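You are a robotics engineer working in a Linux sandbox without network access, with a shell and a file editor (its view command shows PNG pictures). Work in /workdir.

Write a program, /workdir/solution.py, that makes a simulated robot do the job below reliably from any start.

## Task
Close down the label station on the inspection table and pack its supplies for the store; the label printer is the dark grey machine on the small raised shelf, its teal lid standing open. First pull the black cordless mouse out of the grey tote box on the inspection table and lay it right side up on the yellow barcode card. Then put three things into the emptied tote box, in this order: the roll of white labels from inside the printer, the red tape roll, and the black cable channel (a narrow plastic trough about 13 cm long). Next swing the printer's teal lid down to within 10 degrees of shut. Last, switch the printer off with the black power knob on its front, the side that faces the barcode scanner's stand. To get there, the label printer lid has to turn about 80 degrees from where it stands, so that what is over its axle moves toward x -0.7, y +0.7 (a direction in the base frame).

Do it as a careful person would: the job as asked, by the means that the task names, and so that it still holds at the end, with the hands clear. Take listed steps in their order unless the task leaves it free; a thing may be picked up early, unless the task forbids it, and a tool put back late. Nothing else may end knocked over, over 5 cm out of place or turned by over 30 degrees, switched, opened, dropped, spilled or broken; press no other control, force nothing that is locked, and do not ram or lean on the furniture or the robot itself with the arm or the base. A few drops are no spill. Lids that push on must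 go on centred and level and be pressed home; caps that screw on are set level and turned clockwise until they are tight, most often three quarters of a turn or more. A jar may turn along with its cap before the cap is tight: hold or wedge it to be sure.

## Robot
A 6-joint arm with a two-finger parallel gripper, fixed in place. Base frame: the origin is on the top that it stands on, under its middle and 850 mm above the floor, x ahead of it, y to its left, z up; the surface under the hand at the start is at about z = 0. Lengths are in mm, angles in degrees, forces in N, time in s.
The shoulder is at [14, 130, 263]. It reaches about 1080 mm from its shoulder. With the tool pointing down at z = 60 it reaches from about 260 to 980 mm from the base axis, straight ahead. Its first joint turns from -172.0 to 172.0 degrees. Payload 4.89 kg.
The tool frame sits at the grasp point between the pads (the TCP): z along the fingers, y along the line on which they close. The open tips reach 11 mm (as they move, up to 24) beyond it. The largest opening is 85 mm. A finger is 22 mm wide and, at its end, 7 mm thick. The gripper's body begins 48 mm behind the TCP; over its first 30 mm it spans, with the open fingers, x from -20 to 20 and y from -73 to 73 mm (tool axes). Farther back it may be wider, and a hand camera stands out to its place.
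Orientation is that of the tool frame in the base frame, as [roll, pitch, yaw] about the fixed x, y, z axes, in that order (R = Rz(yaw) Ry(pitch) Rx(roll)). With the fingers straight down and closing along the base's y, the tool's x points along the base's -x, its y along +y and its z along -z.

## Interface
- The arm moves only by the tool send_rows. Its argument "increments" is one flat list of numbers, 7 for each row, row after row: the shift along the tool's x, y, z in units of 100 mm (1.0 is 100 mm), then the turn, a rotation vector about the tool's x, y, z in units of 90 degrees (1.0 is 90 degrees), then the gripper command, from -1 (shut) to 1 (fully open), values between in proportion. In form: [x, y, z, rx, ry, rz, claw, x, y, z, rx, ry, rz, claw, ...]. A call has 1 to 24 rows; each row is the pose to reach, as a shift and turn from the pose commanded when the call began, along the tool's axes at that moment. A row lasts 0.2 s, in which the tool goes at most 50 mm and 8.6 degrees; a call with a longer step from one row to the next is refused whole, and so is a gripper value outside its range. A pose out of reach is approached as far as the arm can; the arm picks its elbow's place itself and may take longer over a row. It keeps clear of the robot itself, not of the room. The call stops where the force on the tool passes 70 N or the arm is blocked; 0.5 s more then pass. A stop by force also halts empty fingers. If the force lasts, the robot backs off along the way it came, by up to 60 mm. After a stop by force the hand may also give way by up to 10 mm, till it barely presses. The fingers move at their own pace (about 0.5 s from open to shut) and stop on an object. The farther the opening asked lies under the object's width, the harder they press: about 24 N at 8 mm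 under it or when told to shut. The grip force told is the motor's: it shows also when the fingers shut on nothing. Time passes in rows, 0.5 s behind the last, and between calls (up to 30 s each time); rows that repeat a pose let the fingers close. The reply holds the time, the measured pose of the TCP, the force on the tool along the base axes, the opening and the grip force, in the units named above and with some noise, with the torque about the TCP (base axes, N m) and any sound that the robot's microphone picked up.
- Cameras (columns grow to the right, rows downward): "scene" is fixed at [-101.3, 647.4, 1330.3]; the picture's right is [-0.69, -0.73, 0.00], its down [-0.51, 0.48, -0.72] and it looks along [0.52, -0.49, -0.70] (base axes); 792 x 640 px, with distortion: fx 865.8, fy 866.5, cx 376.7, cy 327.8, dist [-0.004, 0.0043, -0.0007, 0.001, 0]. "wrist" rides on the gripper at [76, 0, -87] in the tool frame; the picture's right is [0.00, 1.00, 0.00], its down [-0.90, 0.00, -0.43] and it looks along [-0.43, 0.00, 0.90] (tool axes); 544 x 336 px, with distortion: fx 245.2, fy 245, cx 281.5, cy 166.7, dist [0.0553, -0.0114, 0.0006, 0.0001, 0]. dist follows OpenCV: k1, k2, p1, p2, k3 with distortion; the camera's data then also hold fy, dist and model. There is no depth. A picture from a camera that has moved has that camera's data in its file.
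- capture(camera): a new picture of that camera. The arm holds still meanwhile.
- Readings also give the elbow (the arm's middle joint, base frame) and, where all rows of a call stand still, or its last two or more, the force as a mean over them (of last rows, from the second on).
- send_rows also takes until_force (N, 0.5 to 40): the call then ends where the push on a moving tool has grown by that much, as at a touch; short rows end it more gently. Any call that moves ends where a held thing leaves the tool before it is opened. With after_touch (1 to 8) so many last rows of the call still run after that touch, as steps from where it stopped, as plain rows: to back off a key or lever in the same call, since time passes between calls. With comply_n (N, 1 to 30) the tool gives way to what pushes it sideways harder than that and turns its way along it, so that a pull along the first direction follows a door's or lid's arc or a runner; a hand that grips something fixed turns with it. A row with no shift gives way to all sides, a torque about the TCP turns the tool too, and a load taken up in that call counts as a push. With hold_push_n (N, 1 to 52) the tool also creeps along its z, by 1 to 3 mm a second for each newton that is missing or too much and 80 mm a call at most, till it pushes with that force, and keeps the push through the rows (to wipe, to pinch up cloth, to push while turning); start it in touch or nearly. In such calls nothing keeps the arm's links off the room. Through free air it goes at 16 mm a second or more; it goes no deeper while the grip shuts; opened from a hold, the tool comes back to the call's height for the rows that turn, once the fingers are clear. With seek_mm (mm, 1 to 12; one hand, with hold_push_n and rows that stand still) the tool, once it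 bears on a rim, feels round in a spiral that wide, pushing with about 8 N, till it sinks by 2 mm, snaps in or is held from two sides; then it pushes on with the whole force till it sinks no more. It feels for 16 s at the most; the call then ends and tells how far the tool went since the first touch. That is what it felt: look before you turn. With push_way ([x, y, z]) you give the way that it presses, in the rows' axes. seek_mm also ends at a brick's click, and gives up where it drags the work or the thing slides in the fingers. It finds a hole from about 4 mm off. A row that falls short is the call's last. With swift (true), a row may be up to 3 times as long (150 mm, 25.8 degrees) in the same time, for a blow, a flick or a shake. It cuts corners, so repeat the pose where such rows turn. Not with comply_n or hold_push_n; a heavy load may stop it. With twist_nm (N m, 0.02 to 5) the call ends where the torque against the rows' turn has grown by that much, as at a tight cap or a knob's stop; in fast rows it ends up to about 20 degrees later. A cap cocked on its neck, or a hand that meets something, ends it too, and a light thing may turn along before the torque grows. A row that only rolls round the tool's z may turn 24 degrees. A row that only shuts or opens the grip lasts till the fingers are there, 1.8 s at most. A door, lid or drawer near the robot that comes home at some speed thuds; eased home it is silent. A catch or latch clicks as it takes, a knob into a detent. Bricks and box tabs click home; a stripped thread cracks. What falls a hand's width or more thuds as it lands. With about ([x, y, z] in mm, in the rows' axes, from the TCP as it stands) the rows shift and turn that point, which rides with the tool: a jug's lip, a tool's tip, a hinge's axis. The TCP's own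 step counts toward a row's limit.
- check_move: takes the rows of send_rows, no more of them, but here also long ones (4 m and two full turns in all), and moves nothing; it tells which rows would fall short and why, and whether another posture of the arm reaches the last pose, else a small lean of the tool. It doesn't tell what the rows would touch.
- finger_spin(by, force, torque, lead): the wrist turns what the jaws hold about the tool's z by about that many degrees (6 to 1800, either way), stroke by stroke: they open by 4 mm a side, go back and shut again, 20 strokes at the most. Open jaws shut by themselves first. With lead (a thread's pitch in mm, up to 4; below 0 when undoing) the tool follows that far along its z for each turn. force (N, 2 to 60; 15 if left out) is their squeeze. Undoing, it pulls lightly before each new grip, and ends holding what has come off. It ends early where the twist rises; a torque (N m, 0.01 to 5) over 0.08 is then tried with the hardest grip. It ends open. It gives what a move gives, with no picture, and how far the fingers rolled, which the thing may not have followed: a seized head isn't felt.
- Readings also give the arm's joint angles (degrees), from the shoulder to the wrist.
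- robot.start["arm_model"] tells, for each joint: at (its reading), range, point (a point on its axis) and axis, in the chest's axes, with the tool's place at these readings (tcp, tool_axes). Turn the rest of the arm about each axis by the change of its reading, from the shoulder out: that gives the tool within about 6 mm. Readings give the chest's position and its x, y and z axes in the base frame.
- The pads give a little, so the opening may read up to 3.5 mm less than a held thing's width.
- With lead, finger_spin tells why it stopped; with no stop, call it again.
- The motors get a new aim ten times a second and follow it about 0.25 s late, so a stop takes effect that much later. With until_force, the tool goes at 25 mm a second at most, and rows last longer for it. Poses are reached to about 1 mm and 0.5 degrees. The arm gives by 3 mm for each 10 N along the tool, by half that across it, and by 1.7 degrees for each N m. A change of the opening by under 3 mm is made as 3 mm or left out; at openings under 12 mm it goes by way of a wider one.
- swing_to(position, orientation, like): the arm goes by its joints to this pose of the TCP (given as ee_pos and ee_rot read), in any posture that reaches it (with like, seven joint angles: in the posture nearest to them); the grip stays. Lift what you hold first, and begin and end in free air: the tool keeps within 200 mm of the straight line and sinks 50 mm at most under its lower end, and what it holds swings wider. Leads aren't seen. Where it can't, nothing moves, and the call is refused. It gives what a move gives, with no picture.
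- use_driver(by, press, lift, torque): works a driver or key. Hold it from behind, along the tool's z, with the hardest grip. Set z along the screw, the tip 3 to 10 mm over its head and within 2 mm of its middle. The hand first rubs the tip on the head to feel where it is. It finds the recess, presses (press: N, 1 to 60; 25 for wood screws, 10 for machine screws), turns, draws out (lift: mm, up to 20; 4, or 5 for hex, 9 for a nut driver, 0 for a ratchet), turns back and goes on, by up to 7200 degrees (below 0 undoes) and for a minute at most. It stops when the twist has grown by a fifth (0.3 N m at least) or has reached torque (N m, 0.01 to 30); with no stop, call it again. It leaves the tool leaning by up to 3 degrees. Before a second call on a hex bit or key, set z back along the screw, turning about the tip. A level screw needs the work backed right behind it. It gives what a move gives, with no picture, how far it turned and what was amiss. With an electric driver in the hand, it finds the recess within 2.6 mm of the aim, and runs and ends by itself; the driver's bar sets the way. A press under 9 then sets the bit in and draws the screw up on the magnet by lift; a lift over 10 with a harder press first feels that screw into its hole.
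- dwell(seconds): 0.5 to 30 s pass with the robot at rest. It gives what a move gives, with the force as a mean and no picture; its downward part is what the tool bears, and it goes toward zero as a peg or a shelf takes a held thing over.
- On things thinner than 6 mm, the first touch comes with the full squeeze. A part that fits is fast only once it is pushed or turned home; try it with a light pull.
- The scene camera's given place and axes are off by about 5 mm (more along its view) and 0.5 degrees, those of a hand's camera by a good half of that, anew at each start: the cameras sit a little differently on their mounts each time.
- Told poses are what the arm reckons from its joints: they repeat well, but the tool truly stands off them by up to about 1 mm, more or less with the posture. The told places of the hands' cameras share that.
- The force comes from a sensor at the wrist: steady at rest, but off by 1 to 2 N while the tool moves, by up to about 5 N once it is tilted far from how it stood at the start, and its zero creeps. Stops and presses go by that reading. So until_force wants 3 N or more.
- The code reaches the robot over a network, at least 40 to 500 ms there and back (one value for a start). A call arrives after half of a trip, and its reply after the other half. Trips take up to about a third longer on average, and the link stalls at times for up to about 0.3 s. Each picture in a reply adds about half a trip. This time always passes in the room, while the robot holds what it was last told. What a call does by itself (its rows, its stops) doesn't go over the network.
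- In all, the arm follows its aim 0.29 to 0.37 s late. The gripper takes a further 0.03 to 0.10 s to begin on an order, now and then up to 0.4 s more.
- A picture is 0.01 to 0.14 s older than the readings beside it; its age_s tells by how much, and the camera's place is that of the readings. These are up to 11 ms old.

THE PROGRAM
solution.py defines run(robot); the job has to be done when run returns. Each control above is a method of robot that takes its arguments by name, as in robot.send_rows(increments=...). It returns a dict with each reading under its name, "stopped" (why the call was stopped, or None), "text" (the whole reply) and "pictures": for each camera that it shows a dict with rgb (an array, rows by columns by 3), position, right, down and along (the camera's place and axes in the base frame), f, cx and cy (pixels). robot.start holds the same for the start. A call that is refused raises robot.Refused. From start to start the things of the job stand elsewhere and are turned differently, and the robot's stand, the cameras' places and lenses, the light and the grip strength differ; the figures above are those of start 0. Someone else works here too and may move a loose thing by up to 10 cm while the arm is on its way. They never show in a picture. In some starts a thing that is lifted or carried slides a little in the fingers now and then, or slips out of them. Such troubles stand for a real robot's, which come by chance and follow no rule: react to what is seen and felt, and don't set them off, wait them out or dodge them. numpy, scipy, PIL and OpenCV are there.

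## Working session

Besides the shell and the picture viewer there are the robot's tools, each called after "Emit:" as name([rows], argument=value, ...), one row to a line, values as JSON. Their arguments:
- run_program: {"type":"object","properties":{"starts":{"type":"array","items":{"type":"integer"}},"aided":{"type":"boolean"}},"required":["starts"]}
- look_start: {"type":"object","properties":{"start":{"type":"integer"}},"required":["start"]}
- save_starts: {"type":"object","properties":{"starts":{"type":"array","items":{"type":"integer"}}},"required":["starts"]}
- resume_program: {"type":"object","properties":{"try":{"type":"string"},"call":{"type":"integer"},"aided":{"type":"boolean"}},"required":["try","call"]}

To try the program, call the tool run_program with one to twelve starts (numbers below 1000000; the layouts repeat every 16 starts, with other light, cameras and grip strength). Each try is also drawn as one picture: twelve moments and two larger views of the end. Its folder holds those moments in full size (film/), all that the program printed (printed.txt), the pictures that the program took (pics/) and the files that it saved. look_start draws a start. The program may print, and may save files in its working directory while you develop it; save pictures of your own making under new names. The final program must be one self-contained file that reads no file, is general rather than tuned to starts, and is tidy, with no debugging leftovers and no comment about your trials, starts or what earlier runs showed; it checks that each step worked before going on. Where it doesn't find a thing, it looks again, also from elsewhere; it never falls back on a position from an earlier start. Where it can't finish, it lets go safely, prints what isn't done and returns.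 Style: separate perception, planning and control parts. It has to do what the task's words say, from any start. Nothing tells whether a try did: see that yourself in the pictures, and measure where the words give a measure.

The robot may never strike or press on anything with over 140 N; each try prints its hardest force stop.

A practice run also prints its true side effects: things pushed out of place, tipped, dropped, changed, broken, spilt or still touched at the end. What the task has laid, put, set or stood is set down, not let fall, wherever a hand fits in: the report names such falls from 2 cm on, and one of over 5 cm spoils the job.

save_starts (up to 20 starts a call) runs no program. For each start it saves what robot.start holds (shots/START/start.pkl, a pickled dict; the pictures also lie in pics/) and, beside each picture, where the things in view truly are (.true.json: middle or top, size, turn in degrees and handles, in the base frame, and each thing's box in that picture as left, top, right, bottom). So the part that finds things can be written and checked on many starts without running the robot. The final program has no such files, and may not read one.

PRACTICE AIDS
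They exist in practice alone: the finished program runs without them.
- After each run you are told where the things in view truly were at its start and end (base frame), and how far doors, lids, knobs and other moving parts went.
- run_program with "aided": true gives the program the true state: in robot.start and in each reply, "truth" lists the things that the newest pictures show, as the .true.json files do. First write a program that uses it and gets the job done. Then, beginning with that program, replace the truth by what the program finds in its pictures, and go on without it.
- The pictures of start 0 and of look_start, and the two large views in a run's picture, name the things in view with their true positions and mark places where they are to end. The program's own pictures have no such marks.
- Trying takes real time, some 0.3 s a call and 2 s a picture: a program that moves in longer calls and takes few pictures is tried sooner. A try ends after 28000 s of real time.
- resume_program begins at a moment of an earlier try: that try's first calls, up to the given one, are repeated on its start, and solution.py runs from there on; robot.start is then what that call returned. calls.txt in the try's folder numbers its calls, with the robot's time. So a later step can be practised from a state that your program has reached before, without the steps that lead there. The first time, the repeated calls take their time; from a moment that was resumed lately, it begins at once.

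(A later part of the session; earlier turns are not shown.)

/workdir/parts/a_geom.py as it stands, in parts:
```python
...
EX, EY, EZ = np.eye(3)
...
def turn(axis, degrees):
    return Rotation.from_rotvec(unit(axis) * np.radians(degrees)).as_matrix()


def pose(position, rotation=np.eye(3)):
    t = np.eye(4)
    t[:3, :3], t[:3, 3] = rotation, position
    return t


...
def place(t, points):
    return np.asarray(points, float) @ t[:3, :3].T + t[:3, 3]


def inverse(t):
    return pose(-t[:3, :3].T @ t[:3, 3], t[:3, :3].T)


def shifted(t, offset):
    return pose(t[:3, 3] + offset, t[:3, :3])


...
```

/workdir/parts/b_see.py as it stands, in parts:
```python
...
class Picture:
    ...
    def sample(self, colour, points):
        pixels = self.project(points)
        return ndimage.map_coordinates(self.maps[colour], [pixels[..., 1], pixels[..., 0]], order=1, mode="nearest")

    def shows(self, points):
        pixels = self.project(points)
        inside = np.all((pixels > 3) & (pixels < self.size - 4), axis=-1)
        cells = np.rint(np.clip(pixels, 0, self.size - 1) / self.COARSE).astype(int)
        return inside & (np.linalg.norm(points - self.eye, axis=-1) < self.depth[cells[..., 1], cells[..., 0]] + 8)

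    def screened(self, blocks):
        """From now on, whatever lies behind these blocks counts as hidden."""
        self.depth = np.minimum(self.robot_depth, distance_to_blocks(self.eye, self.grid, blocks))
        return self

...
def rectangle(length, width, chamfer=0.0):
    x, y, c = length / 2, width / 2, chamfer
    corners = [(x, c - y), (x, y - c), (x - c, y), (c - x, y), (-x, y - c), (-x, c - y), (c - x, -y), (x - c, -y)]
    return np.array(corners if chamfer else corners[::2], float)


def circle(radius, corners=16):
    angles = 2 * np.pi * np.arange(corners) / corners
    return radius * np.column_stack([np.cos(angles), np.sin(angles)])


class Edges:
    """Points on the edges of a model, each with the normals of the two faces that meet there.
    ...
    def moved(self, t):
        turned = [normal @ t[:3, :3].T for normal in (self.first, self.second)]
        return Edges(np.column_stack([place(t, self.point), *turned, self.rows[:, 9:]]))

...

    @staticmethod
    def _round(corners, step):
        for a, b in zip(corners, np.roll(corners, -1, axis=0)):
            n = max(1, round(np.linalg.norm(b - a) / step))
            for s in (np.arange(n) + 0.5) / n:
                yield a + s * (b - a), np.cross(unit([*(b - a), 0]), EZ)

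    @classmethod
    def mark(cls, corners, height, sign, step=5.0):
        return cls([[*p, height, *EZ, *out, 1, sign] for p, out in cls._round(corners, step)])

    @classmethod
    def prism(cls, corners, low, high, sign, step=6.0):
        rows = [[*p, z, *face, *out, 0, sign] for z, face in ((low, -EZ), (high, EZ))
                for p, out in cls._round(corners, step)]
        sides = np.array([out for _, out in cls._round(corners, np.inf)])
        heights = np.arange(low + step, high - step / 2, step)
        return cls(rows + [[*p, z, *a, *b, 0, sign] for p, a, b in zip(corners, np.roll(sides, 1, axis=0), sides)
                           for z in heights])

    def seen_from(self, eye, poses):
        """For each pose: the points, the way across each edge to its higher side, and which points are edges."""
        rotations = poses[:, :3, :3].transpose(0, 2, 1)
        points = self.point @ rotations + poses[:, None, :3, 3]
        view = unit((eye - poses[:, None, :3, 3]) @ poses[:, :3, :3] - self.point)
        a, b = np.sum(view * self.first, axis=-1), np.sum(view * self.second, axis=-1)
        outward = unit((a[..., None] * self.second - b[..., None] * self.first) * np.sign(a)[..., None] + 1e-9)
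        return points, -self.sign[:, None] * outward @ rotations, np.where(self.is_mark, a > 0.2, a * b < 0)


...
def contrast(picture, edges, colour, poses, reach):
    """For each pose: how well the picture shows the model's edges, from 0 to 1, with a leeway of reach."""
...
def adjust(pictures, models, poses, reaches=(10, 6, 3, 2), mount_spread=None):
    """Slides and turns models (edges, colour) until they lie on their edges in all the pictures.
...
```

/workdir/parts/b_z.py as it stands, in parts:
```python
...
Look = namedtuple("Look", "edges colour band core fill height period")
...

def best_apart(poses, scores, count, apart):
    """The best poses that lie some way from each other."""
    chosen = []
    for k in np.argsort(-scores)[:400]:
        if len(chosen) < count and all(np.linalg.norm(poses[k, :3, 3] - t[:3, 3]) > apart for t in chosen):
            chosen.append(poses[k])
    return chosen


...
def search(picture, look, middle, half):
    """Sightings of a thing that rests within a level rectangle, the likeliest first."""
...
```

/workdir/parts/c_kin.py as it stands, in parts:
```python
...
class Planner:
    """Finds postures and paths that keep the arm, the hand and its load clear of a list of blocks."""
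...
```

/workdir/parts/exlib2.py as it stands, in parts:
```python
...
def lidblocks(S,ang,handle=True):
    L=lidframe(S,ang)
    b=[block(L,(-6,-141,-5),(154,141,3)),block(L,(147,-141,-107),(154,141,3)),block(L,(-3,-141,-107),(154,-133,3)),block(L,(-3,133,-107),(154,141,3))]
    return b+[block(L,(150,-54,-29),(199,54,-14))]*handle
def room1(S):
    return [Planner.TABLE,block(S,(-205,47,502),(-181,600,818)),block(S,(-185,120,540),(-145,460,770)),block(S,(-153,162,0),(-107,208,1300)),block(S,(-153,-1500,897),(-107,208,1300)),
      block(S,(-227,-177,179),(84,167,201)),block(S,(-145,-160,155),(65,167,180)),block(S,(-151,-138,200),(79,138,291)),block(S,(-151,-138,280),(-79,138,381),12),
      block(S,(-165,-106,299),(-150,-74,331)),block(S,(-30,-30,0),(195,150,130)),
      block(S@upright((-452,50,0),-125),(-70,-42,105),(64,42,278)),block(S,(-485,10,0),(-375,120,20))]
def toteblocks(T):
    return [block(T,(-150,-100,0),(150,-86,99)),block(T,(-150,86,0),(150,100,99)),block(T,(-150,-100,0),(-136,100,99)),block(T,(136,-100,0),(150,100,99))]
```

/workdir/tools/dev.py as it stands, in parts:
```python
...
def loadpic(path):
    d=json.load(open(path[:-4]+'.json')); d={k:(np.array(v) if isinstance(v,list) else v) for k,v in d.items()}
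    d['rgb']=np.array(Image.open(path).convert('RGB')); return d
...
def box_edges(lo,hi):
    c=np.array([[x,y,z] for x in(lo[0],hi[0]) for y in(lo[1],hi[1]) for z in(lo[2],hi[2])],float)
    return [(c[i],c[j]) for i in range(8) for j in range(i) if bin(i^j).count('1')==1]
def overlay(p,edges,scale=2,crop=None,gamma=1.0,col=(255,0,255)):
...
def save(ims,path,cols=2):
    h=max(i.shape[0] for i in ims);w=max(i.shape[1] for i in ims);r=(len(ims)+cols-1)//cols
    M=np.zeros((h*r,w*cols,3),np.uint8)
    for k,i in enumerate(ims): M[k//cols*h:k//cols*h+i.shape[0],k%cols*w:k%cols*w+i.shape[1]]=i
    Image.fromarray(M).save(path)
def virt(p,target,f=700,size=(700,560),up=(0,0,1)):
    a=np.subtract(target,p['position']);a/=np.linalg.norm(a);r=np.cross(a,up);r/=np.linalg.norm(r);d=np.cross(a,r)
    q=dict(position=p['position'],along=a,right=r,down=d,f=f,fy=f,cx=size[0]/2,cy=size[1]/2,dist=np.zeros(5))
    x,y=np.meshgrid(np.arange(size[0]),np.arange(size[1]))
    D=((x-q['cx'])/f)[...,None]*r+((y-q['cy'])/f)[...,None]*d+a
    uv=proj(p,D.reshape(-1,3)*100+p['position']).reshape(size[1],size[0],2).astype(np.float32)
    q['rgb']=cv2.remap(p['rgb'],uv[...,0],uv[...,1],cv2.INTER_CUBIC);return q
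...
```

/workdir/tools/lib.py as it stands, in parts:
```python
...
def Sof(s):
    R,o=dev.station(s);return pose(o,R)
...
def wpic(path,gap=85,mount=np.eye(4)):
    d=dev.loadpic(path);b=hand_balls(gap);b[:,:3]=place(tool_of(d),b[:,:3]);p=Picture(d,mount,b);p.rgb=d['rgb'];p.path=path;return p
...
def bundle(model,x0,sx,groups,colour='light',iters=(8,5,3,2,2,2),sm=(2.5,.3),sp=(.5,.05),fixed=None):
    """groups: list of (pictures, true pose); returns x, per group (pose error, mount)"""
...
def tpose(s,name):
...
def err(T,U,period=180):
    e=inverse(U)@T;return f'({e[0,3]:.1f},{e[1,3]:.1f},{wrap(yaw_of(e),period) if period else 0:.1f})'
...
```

View /workdir/view/a.png

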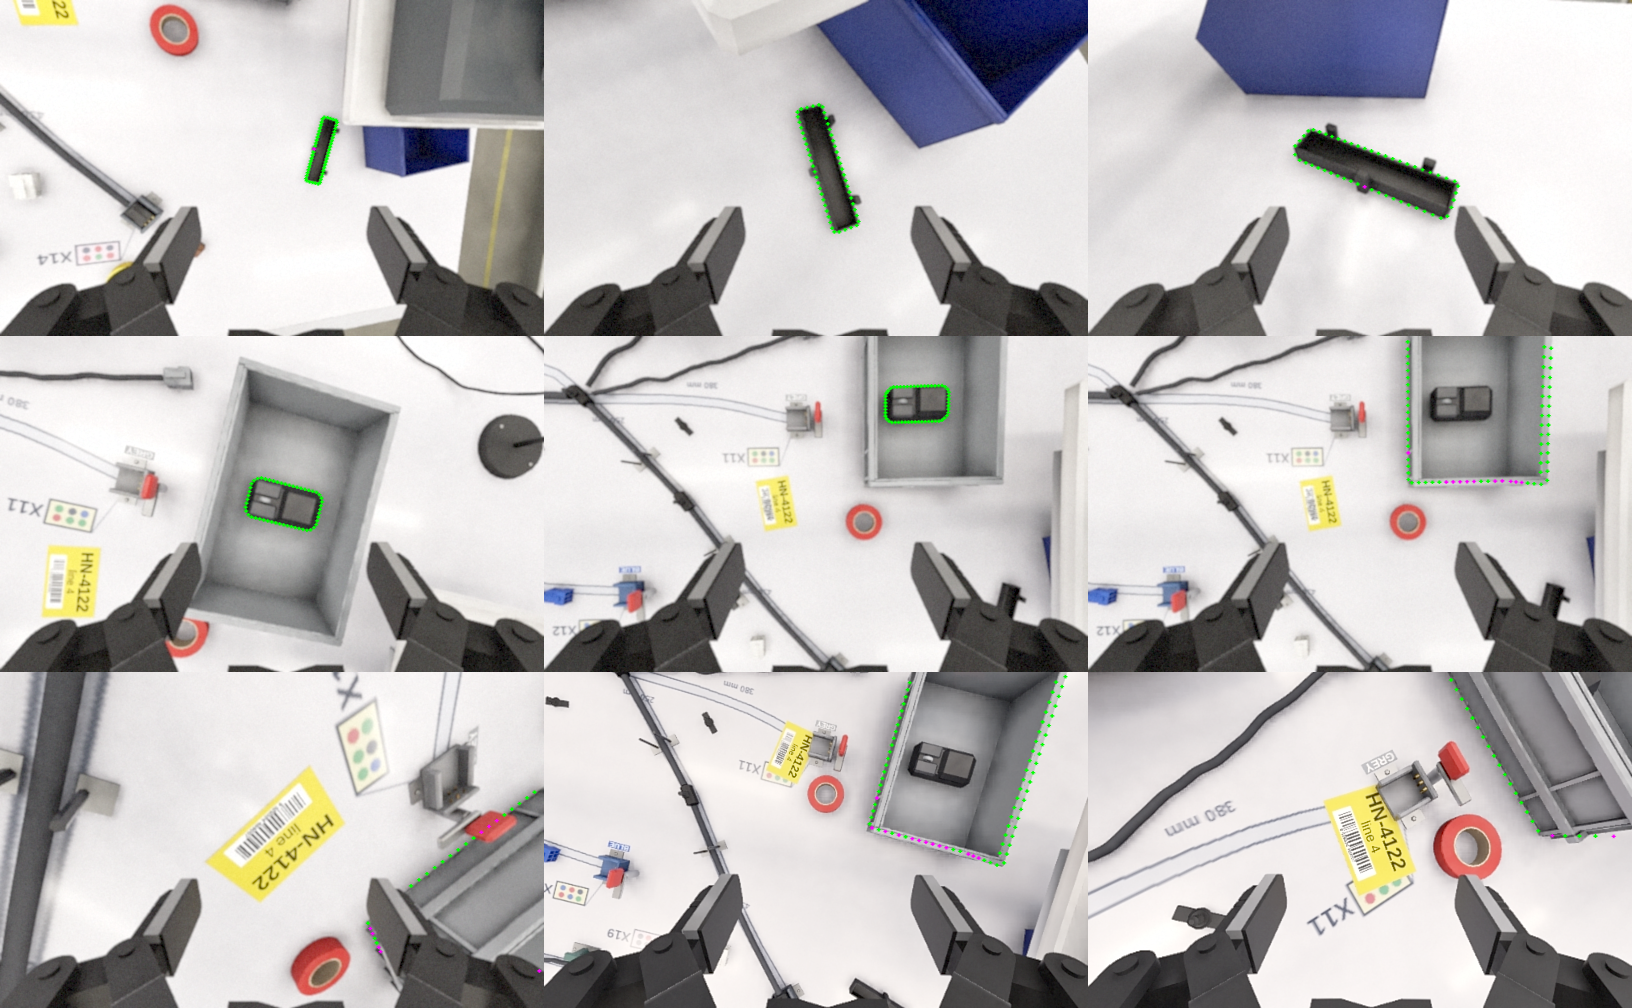

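```bash
cd /workdir; python - <<'E'
s=open('parts/b_see.py').read()
a=s.index('    @classmethod\n    def prism');b=s.index('    def seen_from')
s=s[:a]+'''    @classmethod
    def inner_wall(cls, corners, height, sign, step):
        return cls([[*p, height, *-out, *EZ, 1, sign] for p, out in cls._round(corners, step)])

    @classmethod
    def prism(cls, corners, low, high, sign, step=6.0, foot=1.0):
        """The edges of an upright prism, whose lower face may be smaller by the factor foot."""
        rows = [[*p * scale, z, *face, *out, 0, sign] for z, face, scale in ((low, -EZ, foot), (high, EZ, 1))
                for p, out in cls._round(corners, step)]
        sides = np.array([out for _, out in cls._round(corners, np.inf)])
        heights = np.arange(low + step, high - step / 2, step)
        return cls(rows + [[*p * np.interp(z, (low, high), (foot, 1)), z, *a, *b, 0, sign] for z in heights
                           for p, a, b in zip(corners, np.roll(sides, 1, axis=0), sides)])

'''+s[b:]
open('parts/b_see.py','w').write(s)
s=open('parts/b_z.py').read()
a=s.index('LYING = ');b=s.index('def best_apart')
s=s[:a]+'''ON_SIDE = pose((0, 0, 0), np.column_stack([EX, EZ, -EY]))
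FRONT = pose((0, 0, 0), np.column_stack([-EY, EZ, -EX]))

TOTE = Look(Edges.prism(rectangle(301, 201), 0, 95.5, -1, 14, foot=0.925) + Edges.inner_wall(rectangle(277, 177), 98.5, -1, 14),
            "light", (0.08, 0.8), 150, 0.7, 100, 180)
CARD = Look(Edges.mark(rectangle(99.6, 64.6), 1, 1), "yellow", (0.4, 2), 60, 0.25, 1, 180)
MOUSE_FLAT = Look(Edges.prism(rectangle(109.2, 59.2, 9), 6, 18, -1), "light", (-1, 0.42), 48, 0.8, 34, 180)
TAPE_FLAT = Look(Edges.prism(circle(33.7), 1, 19, 1) + Edges.mark(circle(20.7), 19, -1), "red", (0.4, 2), 66, 0.35, 19, 0)
CHANNEL_FLAT = Look(Edges.prism(rectangle(129, 25.3), 2, 16, -1), "light", (-1, 0.35), 18, 0.7, 24, 180)
ROLL_LYING = Look(Edges.prism(circle(38), -27, 27, 1).moved(shifted(ON_SIDE, 38.5 * EZ)), "light", (0.6, 2), 40, 0.8, 77, 180)

# The printer's frame lies on the table under the roll's cradle, x from its front to its back.
PANEL = (Edges.mark(rectangle(47.7, 47.8) + (70, 244), 150.1, 1) + Edges.mark(rectangle(91, 24.8) + (-30.2, 330.3), 153.2, 1)
         + Edges.prism(circle(17.9, 12) + (-50.2, 255.2), 150, 154.4, 1, 10)).moved(FRONT)
HOOD = Edges.prism(rectangle(151, 276) + (75.5, 0), -105, 0, 1, 12)
LAMP, KNOB, HINGE = np.array([-154, 50, 255]), np.array([-163, -70, 240]), np.array([78, 0, 395])
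CRADLE = pose((0, 0, 285.5))
KNOB_ON, KNOB_OFF = 45, -45


def lid_frame(angle):
    """In the printer's frame: x along the lid from its hinge, z out of its top."""
    return pose(HINGE, turn(EY, angle) @ turn(EZ, 180))


def knob_pointer(angle):
    return turn(EX, angle) @ EZ


'''+s[b:]
s+='''def find_lid_angle(picture, printer):
    """How far the lid stands open, and how sure that is."""
    angles = np.arange(-2, 100)
    scores = contrast(picture, HOOD, "teal", np.array([printer @ lid_frame(a) for a in angles]), 5)
    return angles[np.argmax(ndimage.uniform_filter1d(scores, 3))], scores.max()


def find_knob_angle(picture, printer):
    """Where the white dot on the knob points, and how sure that is."""
    angles = np.arange(KNOB_OFF - 15, KNOB_ON + 16, 3)
    dots = np.array([KNOB + 7.5 * knob_pointer(a) - 14 * EX for a in angles])
    rings = dots[:, None] + place(FRONT, np.c_[circle(4, 8), np.zeros(8)])
    dot, ring = (picture.sample("light", place(printer, points)) for points in (dots, rings))
    scores = dot - np.sort(ring, axis=1)[:, -2]
    return angles[np.argmax(scores)], scores.max()


def lamp_is_lit(picture, printer):
    """None where the lamp isn't in view."""
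    points = place(printer, LAMP + place(FRONT, np.c_[circle(8, 8), np.zeros(8)]))
    return bool(np.median(picture.sample("light", points)) > 0.55) if picture.shows(points).all() else None


def find_clutter(picture, middle, half=150, step=3.0):
    """Points of the table round middle that dark or red things lie on."""
    xs, ys = np.meshgrid(*[np.arange(c - half, c + half, step) for c in middle[:2]])
    points = np.stack([xs, ys, np.full_like(xs, 8)], axis=-1)
    taken = picture.shows(points) & ((picture.sample("light", points) < 0.42) | (picture.sample("red", points) > 0.6))
    return points[::2, ::2][ndimage.binary_opening(taken, np.ones((3, 3)))[::2, ::2]]


'''
open('parts/b_z.py','w').write(s)
E
cat > /tmp/t2.py <<'E'
import sys,time;sys.path.insert(0,'/workdir/tools')
from lib import *
sets={('005_start16',16):[2,5],('005_start27',27):[2,5],('005_start29',29):[2,5],('005_start22',22):[2,5],('004_start0',0):[4,74,77],('003_start1',1):[21,24,30,35,39]}
for (run,s),ns in sets.items():
    ps=[wpic(f'/workdir/runs/{run}/pics/{n:03d}_wrist.png',28 if n>70 else 85) for n in ns];S=Sof(s);T=S@pose((-260,-285,0))
    (S1,),M=adjust(ps,[(PANEL,'light')],[S],(12,8,6,4,3,2,2),(2.5,.3));print(run,err(S1,S),(place(inverse(S)@S1,KNOB)-KNOB).round(1))
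    for f in sorted(glob.glob(f'/workdir/runs/{run}/pics/*wrist.png')):
        n=int(f[-13:-10]);p=wpic(f,85 if s or n<33 else 28,M);out=''
        if s or n==32:
          for name,L in(('order 4107 tote box',TOTE),('cordless mouse',MOUSE_FLAT),('route card',CARD),('tape roll',TAPE_FLAT),('cable channel',CHANNEL_FLAT)):
            p.screened(room1(S)[1:]+lidblocks(S,85)+[Planner.ROBOT_MAST,Planner.ROBOT_STAND]+(toteblocks(T) if L is not TOTE else []))
            F=search(p,L,S@pose((-40,-400,4*(L is MOUSE_FLAT))),(480,560));U=tpose(s,name) if L is not TOTE else T
            ok=[x for x in F if np.linalg.norm(x.pose[:2,3]-U[:2,3])<25];o=[x for x in F if np.linalg.norm(x.pose[:2,3]-U[:2,3])>=25 and x.share>.5 and x.quality>.55]
            if ok: out+=f' {name[:4]} {np.linalg.norm(ok[0].pose[:2,3]-U[:2,3]):.1f} {ok[0].quality:.2f}/{ok[0].share:.1f}'
            elif p.shows(U[:3,3][None]+[0,0,10])[0]: out+=f' {name[:4]} MISS'
            if o: out+=f' [{name[:4]} F{o[0].quality:.2f}/{o[0].share:.1f}]'
        p.screened([]);a,q=find_lid_angle(p,S1)
        if q>.25: out+=f' lid {a} {q:.2f}'
        if place(inverse(S),p.eye)[0]<-200 and p.shows(place(S,KNOB)[None])[0]: a,q=find_knob_angle(p,S1);out+=f' knob {a} {q:.2f} {lamp_is_lit(p,S1)}'
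        if out and s in(16,27,0,22): print('  ',n,out)
E
python /tmp/t2.py
```

```text
005_start16 (3.9,2.4,0.4) [ 4.3  1.4 -0. ]
   0  orde 5.7 0.68/1.0 cord 4.9 1.00/1.0 [cord F0.63/0.8] rout 5.1 1.00/1.0 tape 6.8 0.94/0.6 [cabl F0.90/1.0] knob 36 -0.02 True
   2  cabl 18.8 0.40/0.4 [cabl F0.64/0.5] lid 74 0.33 knob 42 0.18 True
   5  knob 45 0.49 True
   7  orde 3.5 0.73/0.9 cord 2.3 1.00/1.0 [cord F0.60/0.8] rout 3.3 1.00/0.7
   10  orde 7.4 0.96/0.6 cord 2.8 1.00/1.0 [cord F0.58/0.7] rout 2.5 1.00/1.0 tape 1.7 1.00/1.0 [cabl F0.64/0.9]
   12  cabl 3.0 0.97/1.0 lid 83 0.92
   15  rout 5.0 1.00/0.3 tape 3.9 1.00/1.0 cabl 2.7 0.97/1.0
   17  cabl 2.1 0.93/1.0 [cabl F0.87/0.5]
   20  cabl 2.9 0.69/1.0
   22  [cabl F0.73/0.6]
   29  rout 2.2 1.00/1.0 tape 4.5 1.00/1.0
   31  orde 7.2 0.83/0.2 rout 2.9 1.00/1.0 tape 3.2 1.00/1.0 [cabl F0.57/0.8]
   34  tape 4.6 1.00/0.2
005_start27 (0.4,-2.4,-0.3) [ 0.1 -1.5 -0. ]
   0  orde 9.0 0.48/1.0 cord 4.7 1.00/1.0 [cord F0.59/0.7] rout 6.6 0.97/1.0 tape 5.8 0.82/1.0 cabl 8.9 0.94/1.0 [cabl F0.71/0.9] knob 60 -0.05 None
   2  lid 90 0.69 knob 45 0.38 True
   5  cabl 13.8 1.00/0.2 lid 95 0.28 knob 48 0.55 True
   7  orde 3.1 0.64/0.9 cord 3.3 1.00/1.0 [cord F0.68/0.7] rout 4.0 0.77/1.0 tape 3.5 1.00/1.0
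   10  orde 10.3 0.94/0.7 cord 3.4 1.00/1.0 [cord F0.60/0.7] rout 4.5 0.83/1.0 tape 3.8 1.00/1.0 [cabl F0.65/1.0]
   12  lid 84 0.94
   15  [rout F0.63/0.6] cabl 4.3 0.92/1.0
   17  cabl 3.2 0.95/1.0 [cabl F0.84/0.6]
   20  cabl MISS [cabl F0.90/0.8]
   25  [cabl F0.56/0.9]
   28  orde 11.8 0.43/0.3 rout 2.9 0.84/1.0 tape 2.7 1.00/0.9
   30  rout 2.2 0.84/1.0 tape 2.8 1.00/1.0
   34  rout 3.7 0.93/0.5 tape 2.3 1.00/0.9
005_start29 (-1.1,0.7,0.1) [-0.9  0.3 -0. ]
005_start22 (0.8,1.1,0.3) [ 1.2  0.3 -0. ]
   0  orde 4.3 0.69/1.0 cord 0.9 0.95/0.9 [cord F0.68/0.7] rout 1.1 1.00/1.0 tape 0.6 0.65/1.0 cabl 0.5 1.00/1.0
   2  [cord F0.93/0.6] tape 2.9 1.00/0.9 cabl 2.9 0.87/1.0 knob 42 0.32 True
   5  [rout F0.85/0.6] lid 13 0.26 knob 42 0.52 True
   7  orde 1.2 0.62/0.9 cord 0.8 1.00/1.0 rout 0.6 1.00/0.4
   10  orde 7.3 0.93/0.6 cord 1.2 1.00/1.0 [cord F0.57/0.7] rout 1.7 1.00/1.0 tape 1.1 1.00/0.8 [cabl F0.60/0.9]
   12  lid 85 0.95
   15  tape 1.7 1.00/1.0 cabl 1.3 0.92/1.0
   17  tape 2.7 1.00/0.2 cabl 1.8 0.93/1.0
   20  cabl 1.8 0.87/1.0
   22  [cabl F0.81/0.6]
   26  cabl 8.5 1.00/0.3
   29  rout 1.5 1.00/1.0 tape 0.9 1.00/0.2
   31  rout 0.9 1.00/1.0
   34  orde 8.0 0.75/0.2 rout 0.9 1.00/0.4
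004_start0 (-0.0,1.0,0.2) [0.3 0.3 0. ]
   0  knob 30 -0.02 True
   4  knob 33 0.02 True
   21  knob 21 -0.08 True
   32  orde 0.9 0.63/1.0 cord 8.3 1.00/1.0 [cord F0.61/0.7] rout 1.6 1.00/0.5
   34  lid 84 0.62
   38  lid 85 0.33
   44  lid 61 0.42
   51  lid 42 0.33
   58  lid 28 0.48
   63  lid 27 0.52
   71  lid 0 0.35
   74  knob 45 0.77 True
   77  knob 48 0.40 True
   79  knob 48 0.03 True
   82  knob -60 -0.02 True
   84  knob 6 0.10 False
   87  knob -18 -0.02 None
   89  knob -36 -0.03 None
   93  knob -36 0.72 None
003_start1 (0.2,0.8,0.1) [ 0.3  0.4 -0. ]
```

```bash
cd /workdir; cat > /tmp/t2.py <<'E'
import sys,time;sys.path.insert(0,'/workdir/tools')
from lib import *
B=[((-258,-529,0),(-213,-484,22)),((-268,-523,0),(-203,-496,3)),((-256,-474,32),(-222,-458,58)),((-246,-478,0),(-203,-463,30))]
ims=[]
for run,s,n in(('005_start29',29,36),('005_start16',16,31),('005_start27',27,30),('003_start1',1,7),('005_start22',22,31),('005_start27',27,34)):
    ns=[2,5,7] if s!=1 else [21,24,30,35,39];S=Sof(s)
    ps=[wpic(f'/workdir/runs/{run}/pics/{k:03d}_wrist.png') for k in ns];t=ps[0].camera.copy();bundle(lambda x:PANEL+TOTE.edges.moved(pose((-260,-285,0))),[0],[1],[(ps,S)]);M=inverse(t)@ps[0].camera
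    w=wpic(f'/workdir/runs/{run}/pics/{n:03d}_wrist.png',85,M);d=dev.loadpic(w.path);C=inverse(S)@w.camera
    d.update(position=C[:3,3],right=C[:3,0],down=C[:3,1],along=C[:3,2]);tg=np.array([-235,-495,20]);v=dev.virt(d,tg,f=3.2*np.linalg.norm(tg-C[:3,3]),size=(440,400),up=(0,.01,1))
    ims.append(dev.overlay(v,[e for b in B for e in dev.box_edges(*b)],1,col=(0,255,255)))
dev.save(ims,'view/a.png',3)
E
python /tmp/t2.py >/dev/null
```

```text
(no output)
```

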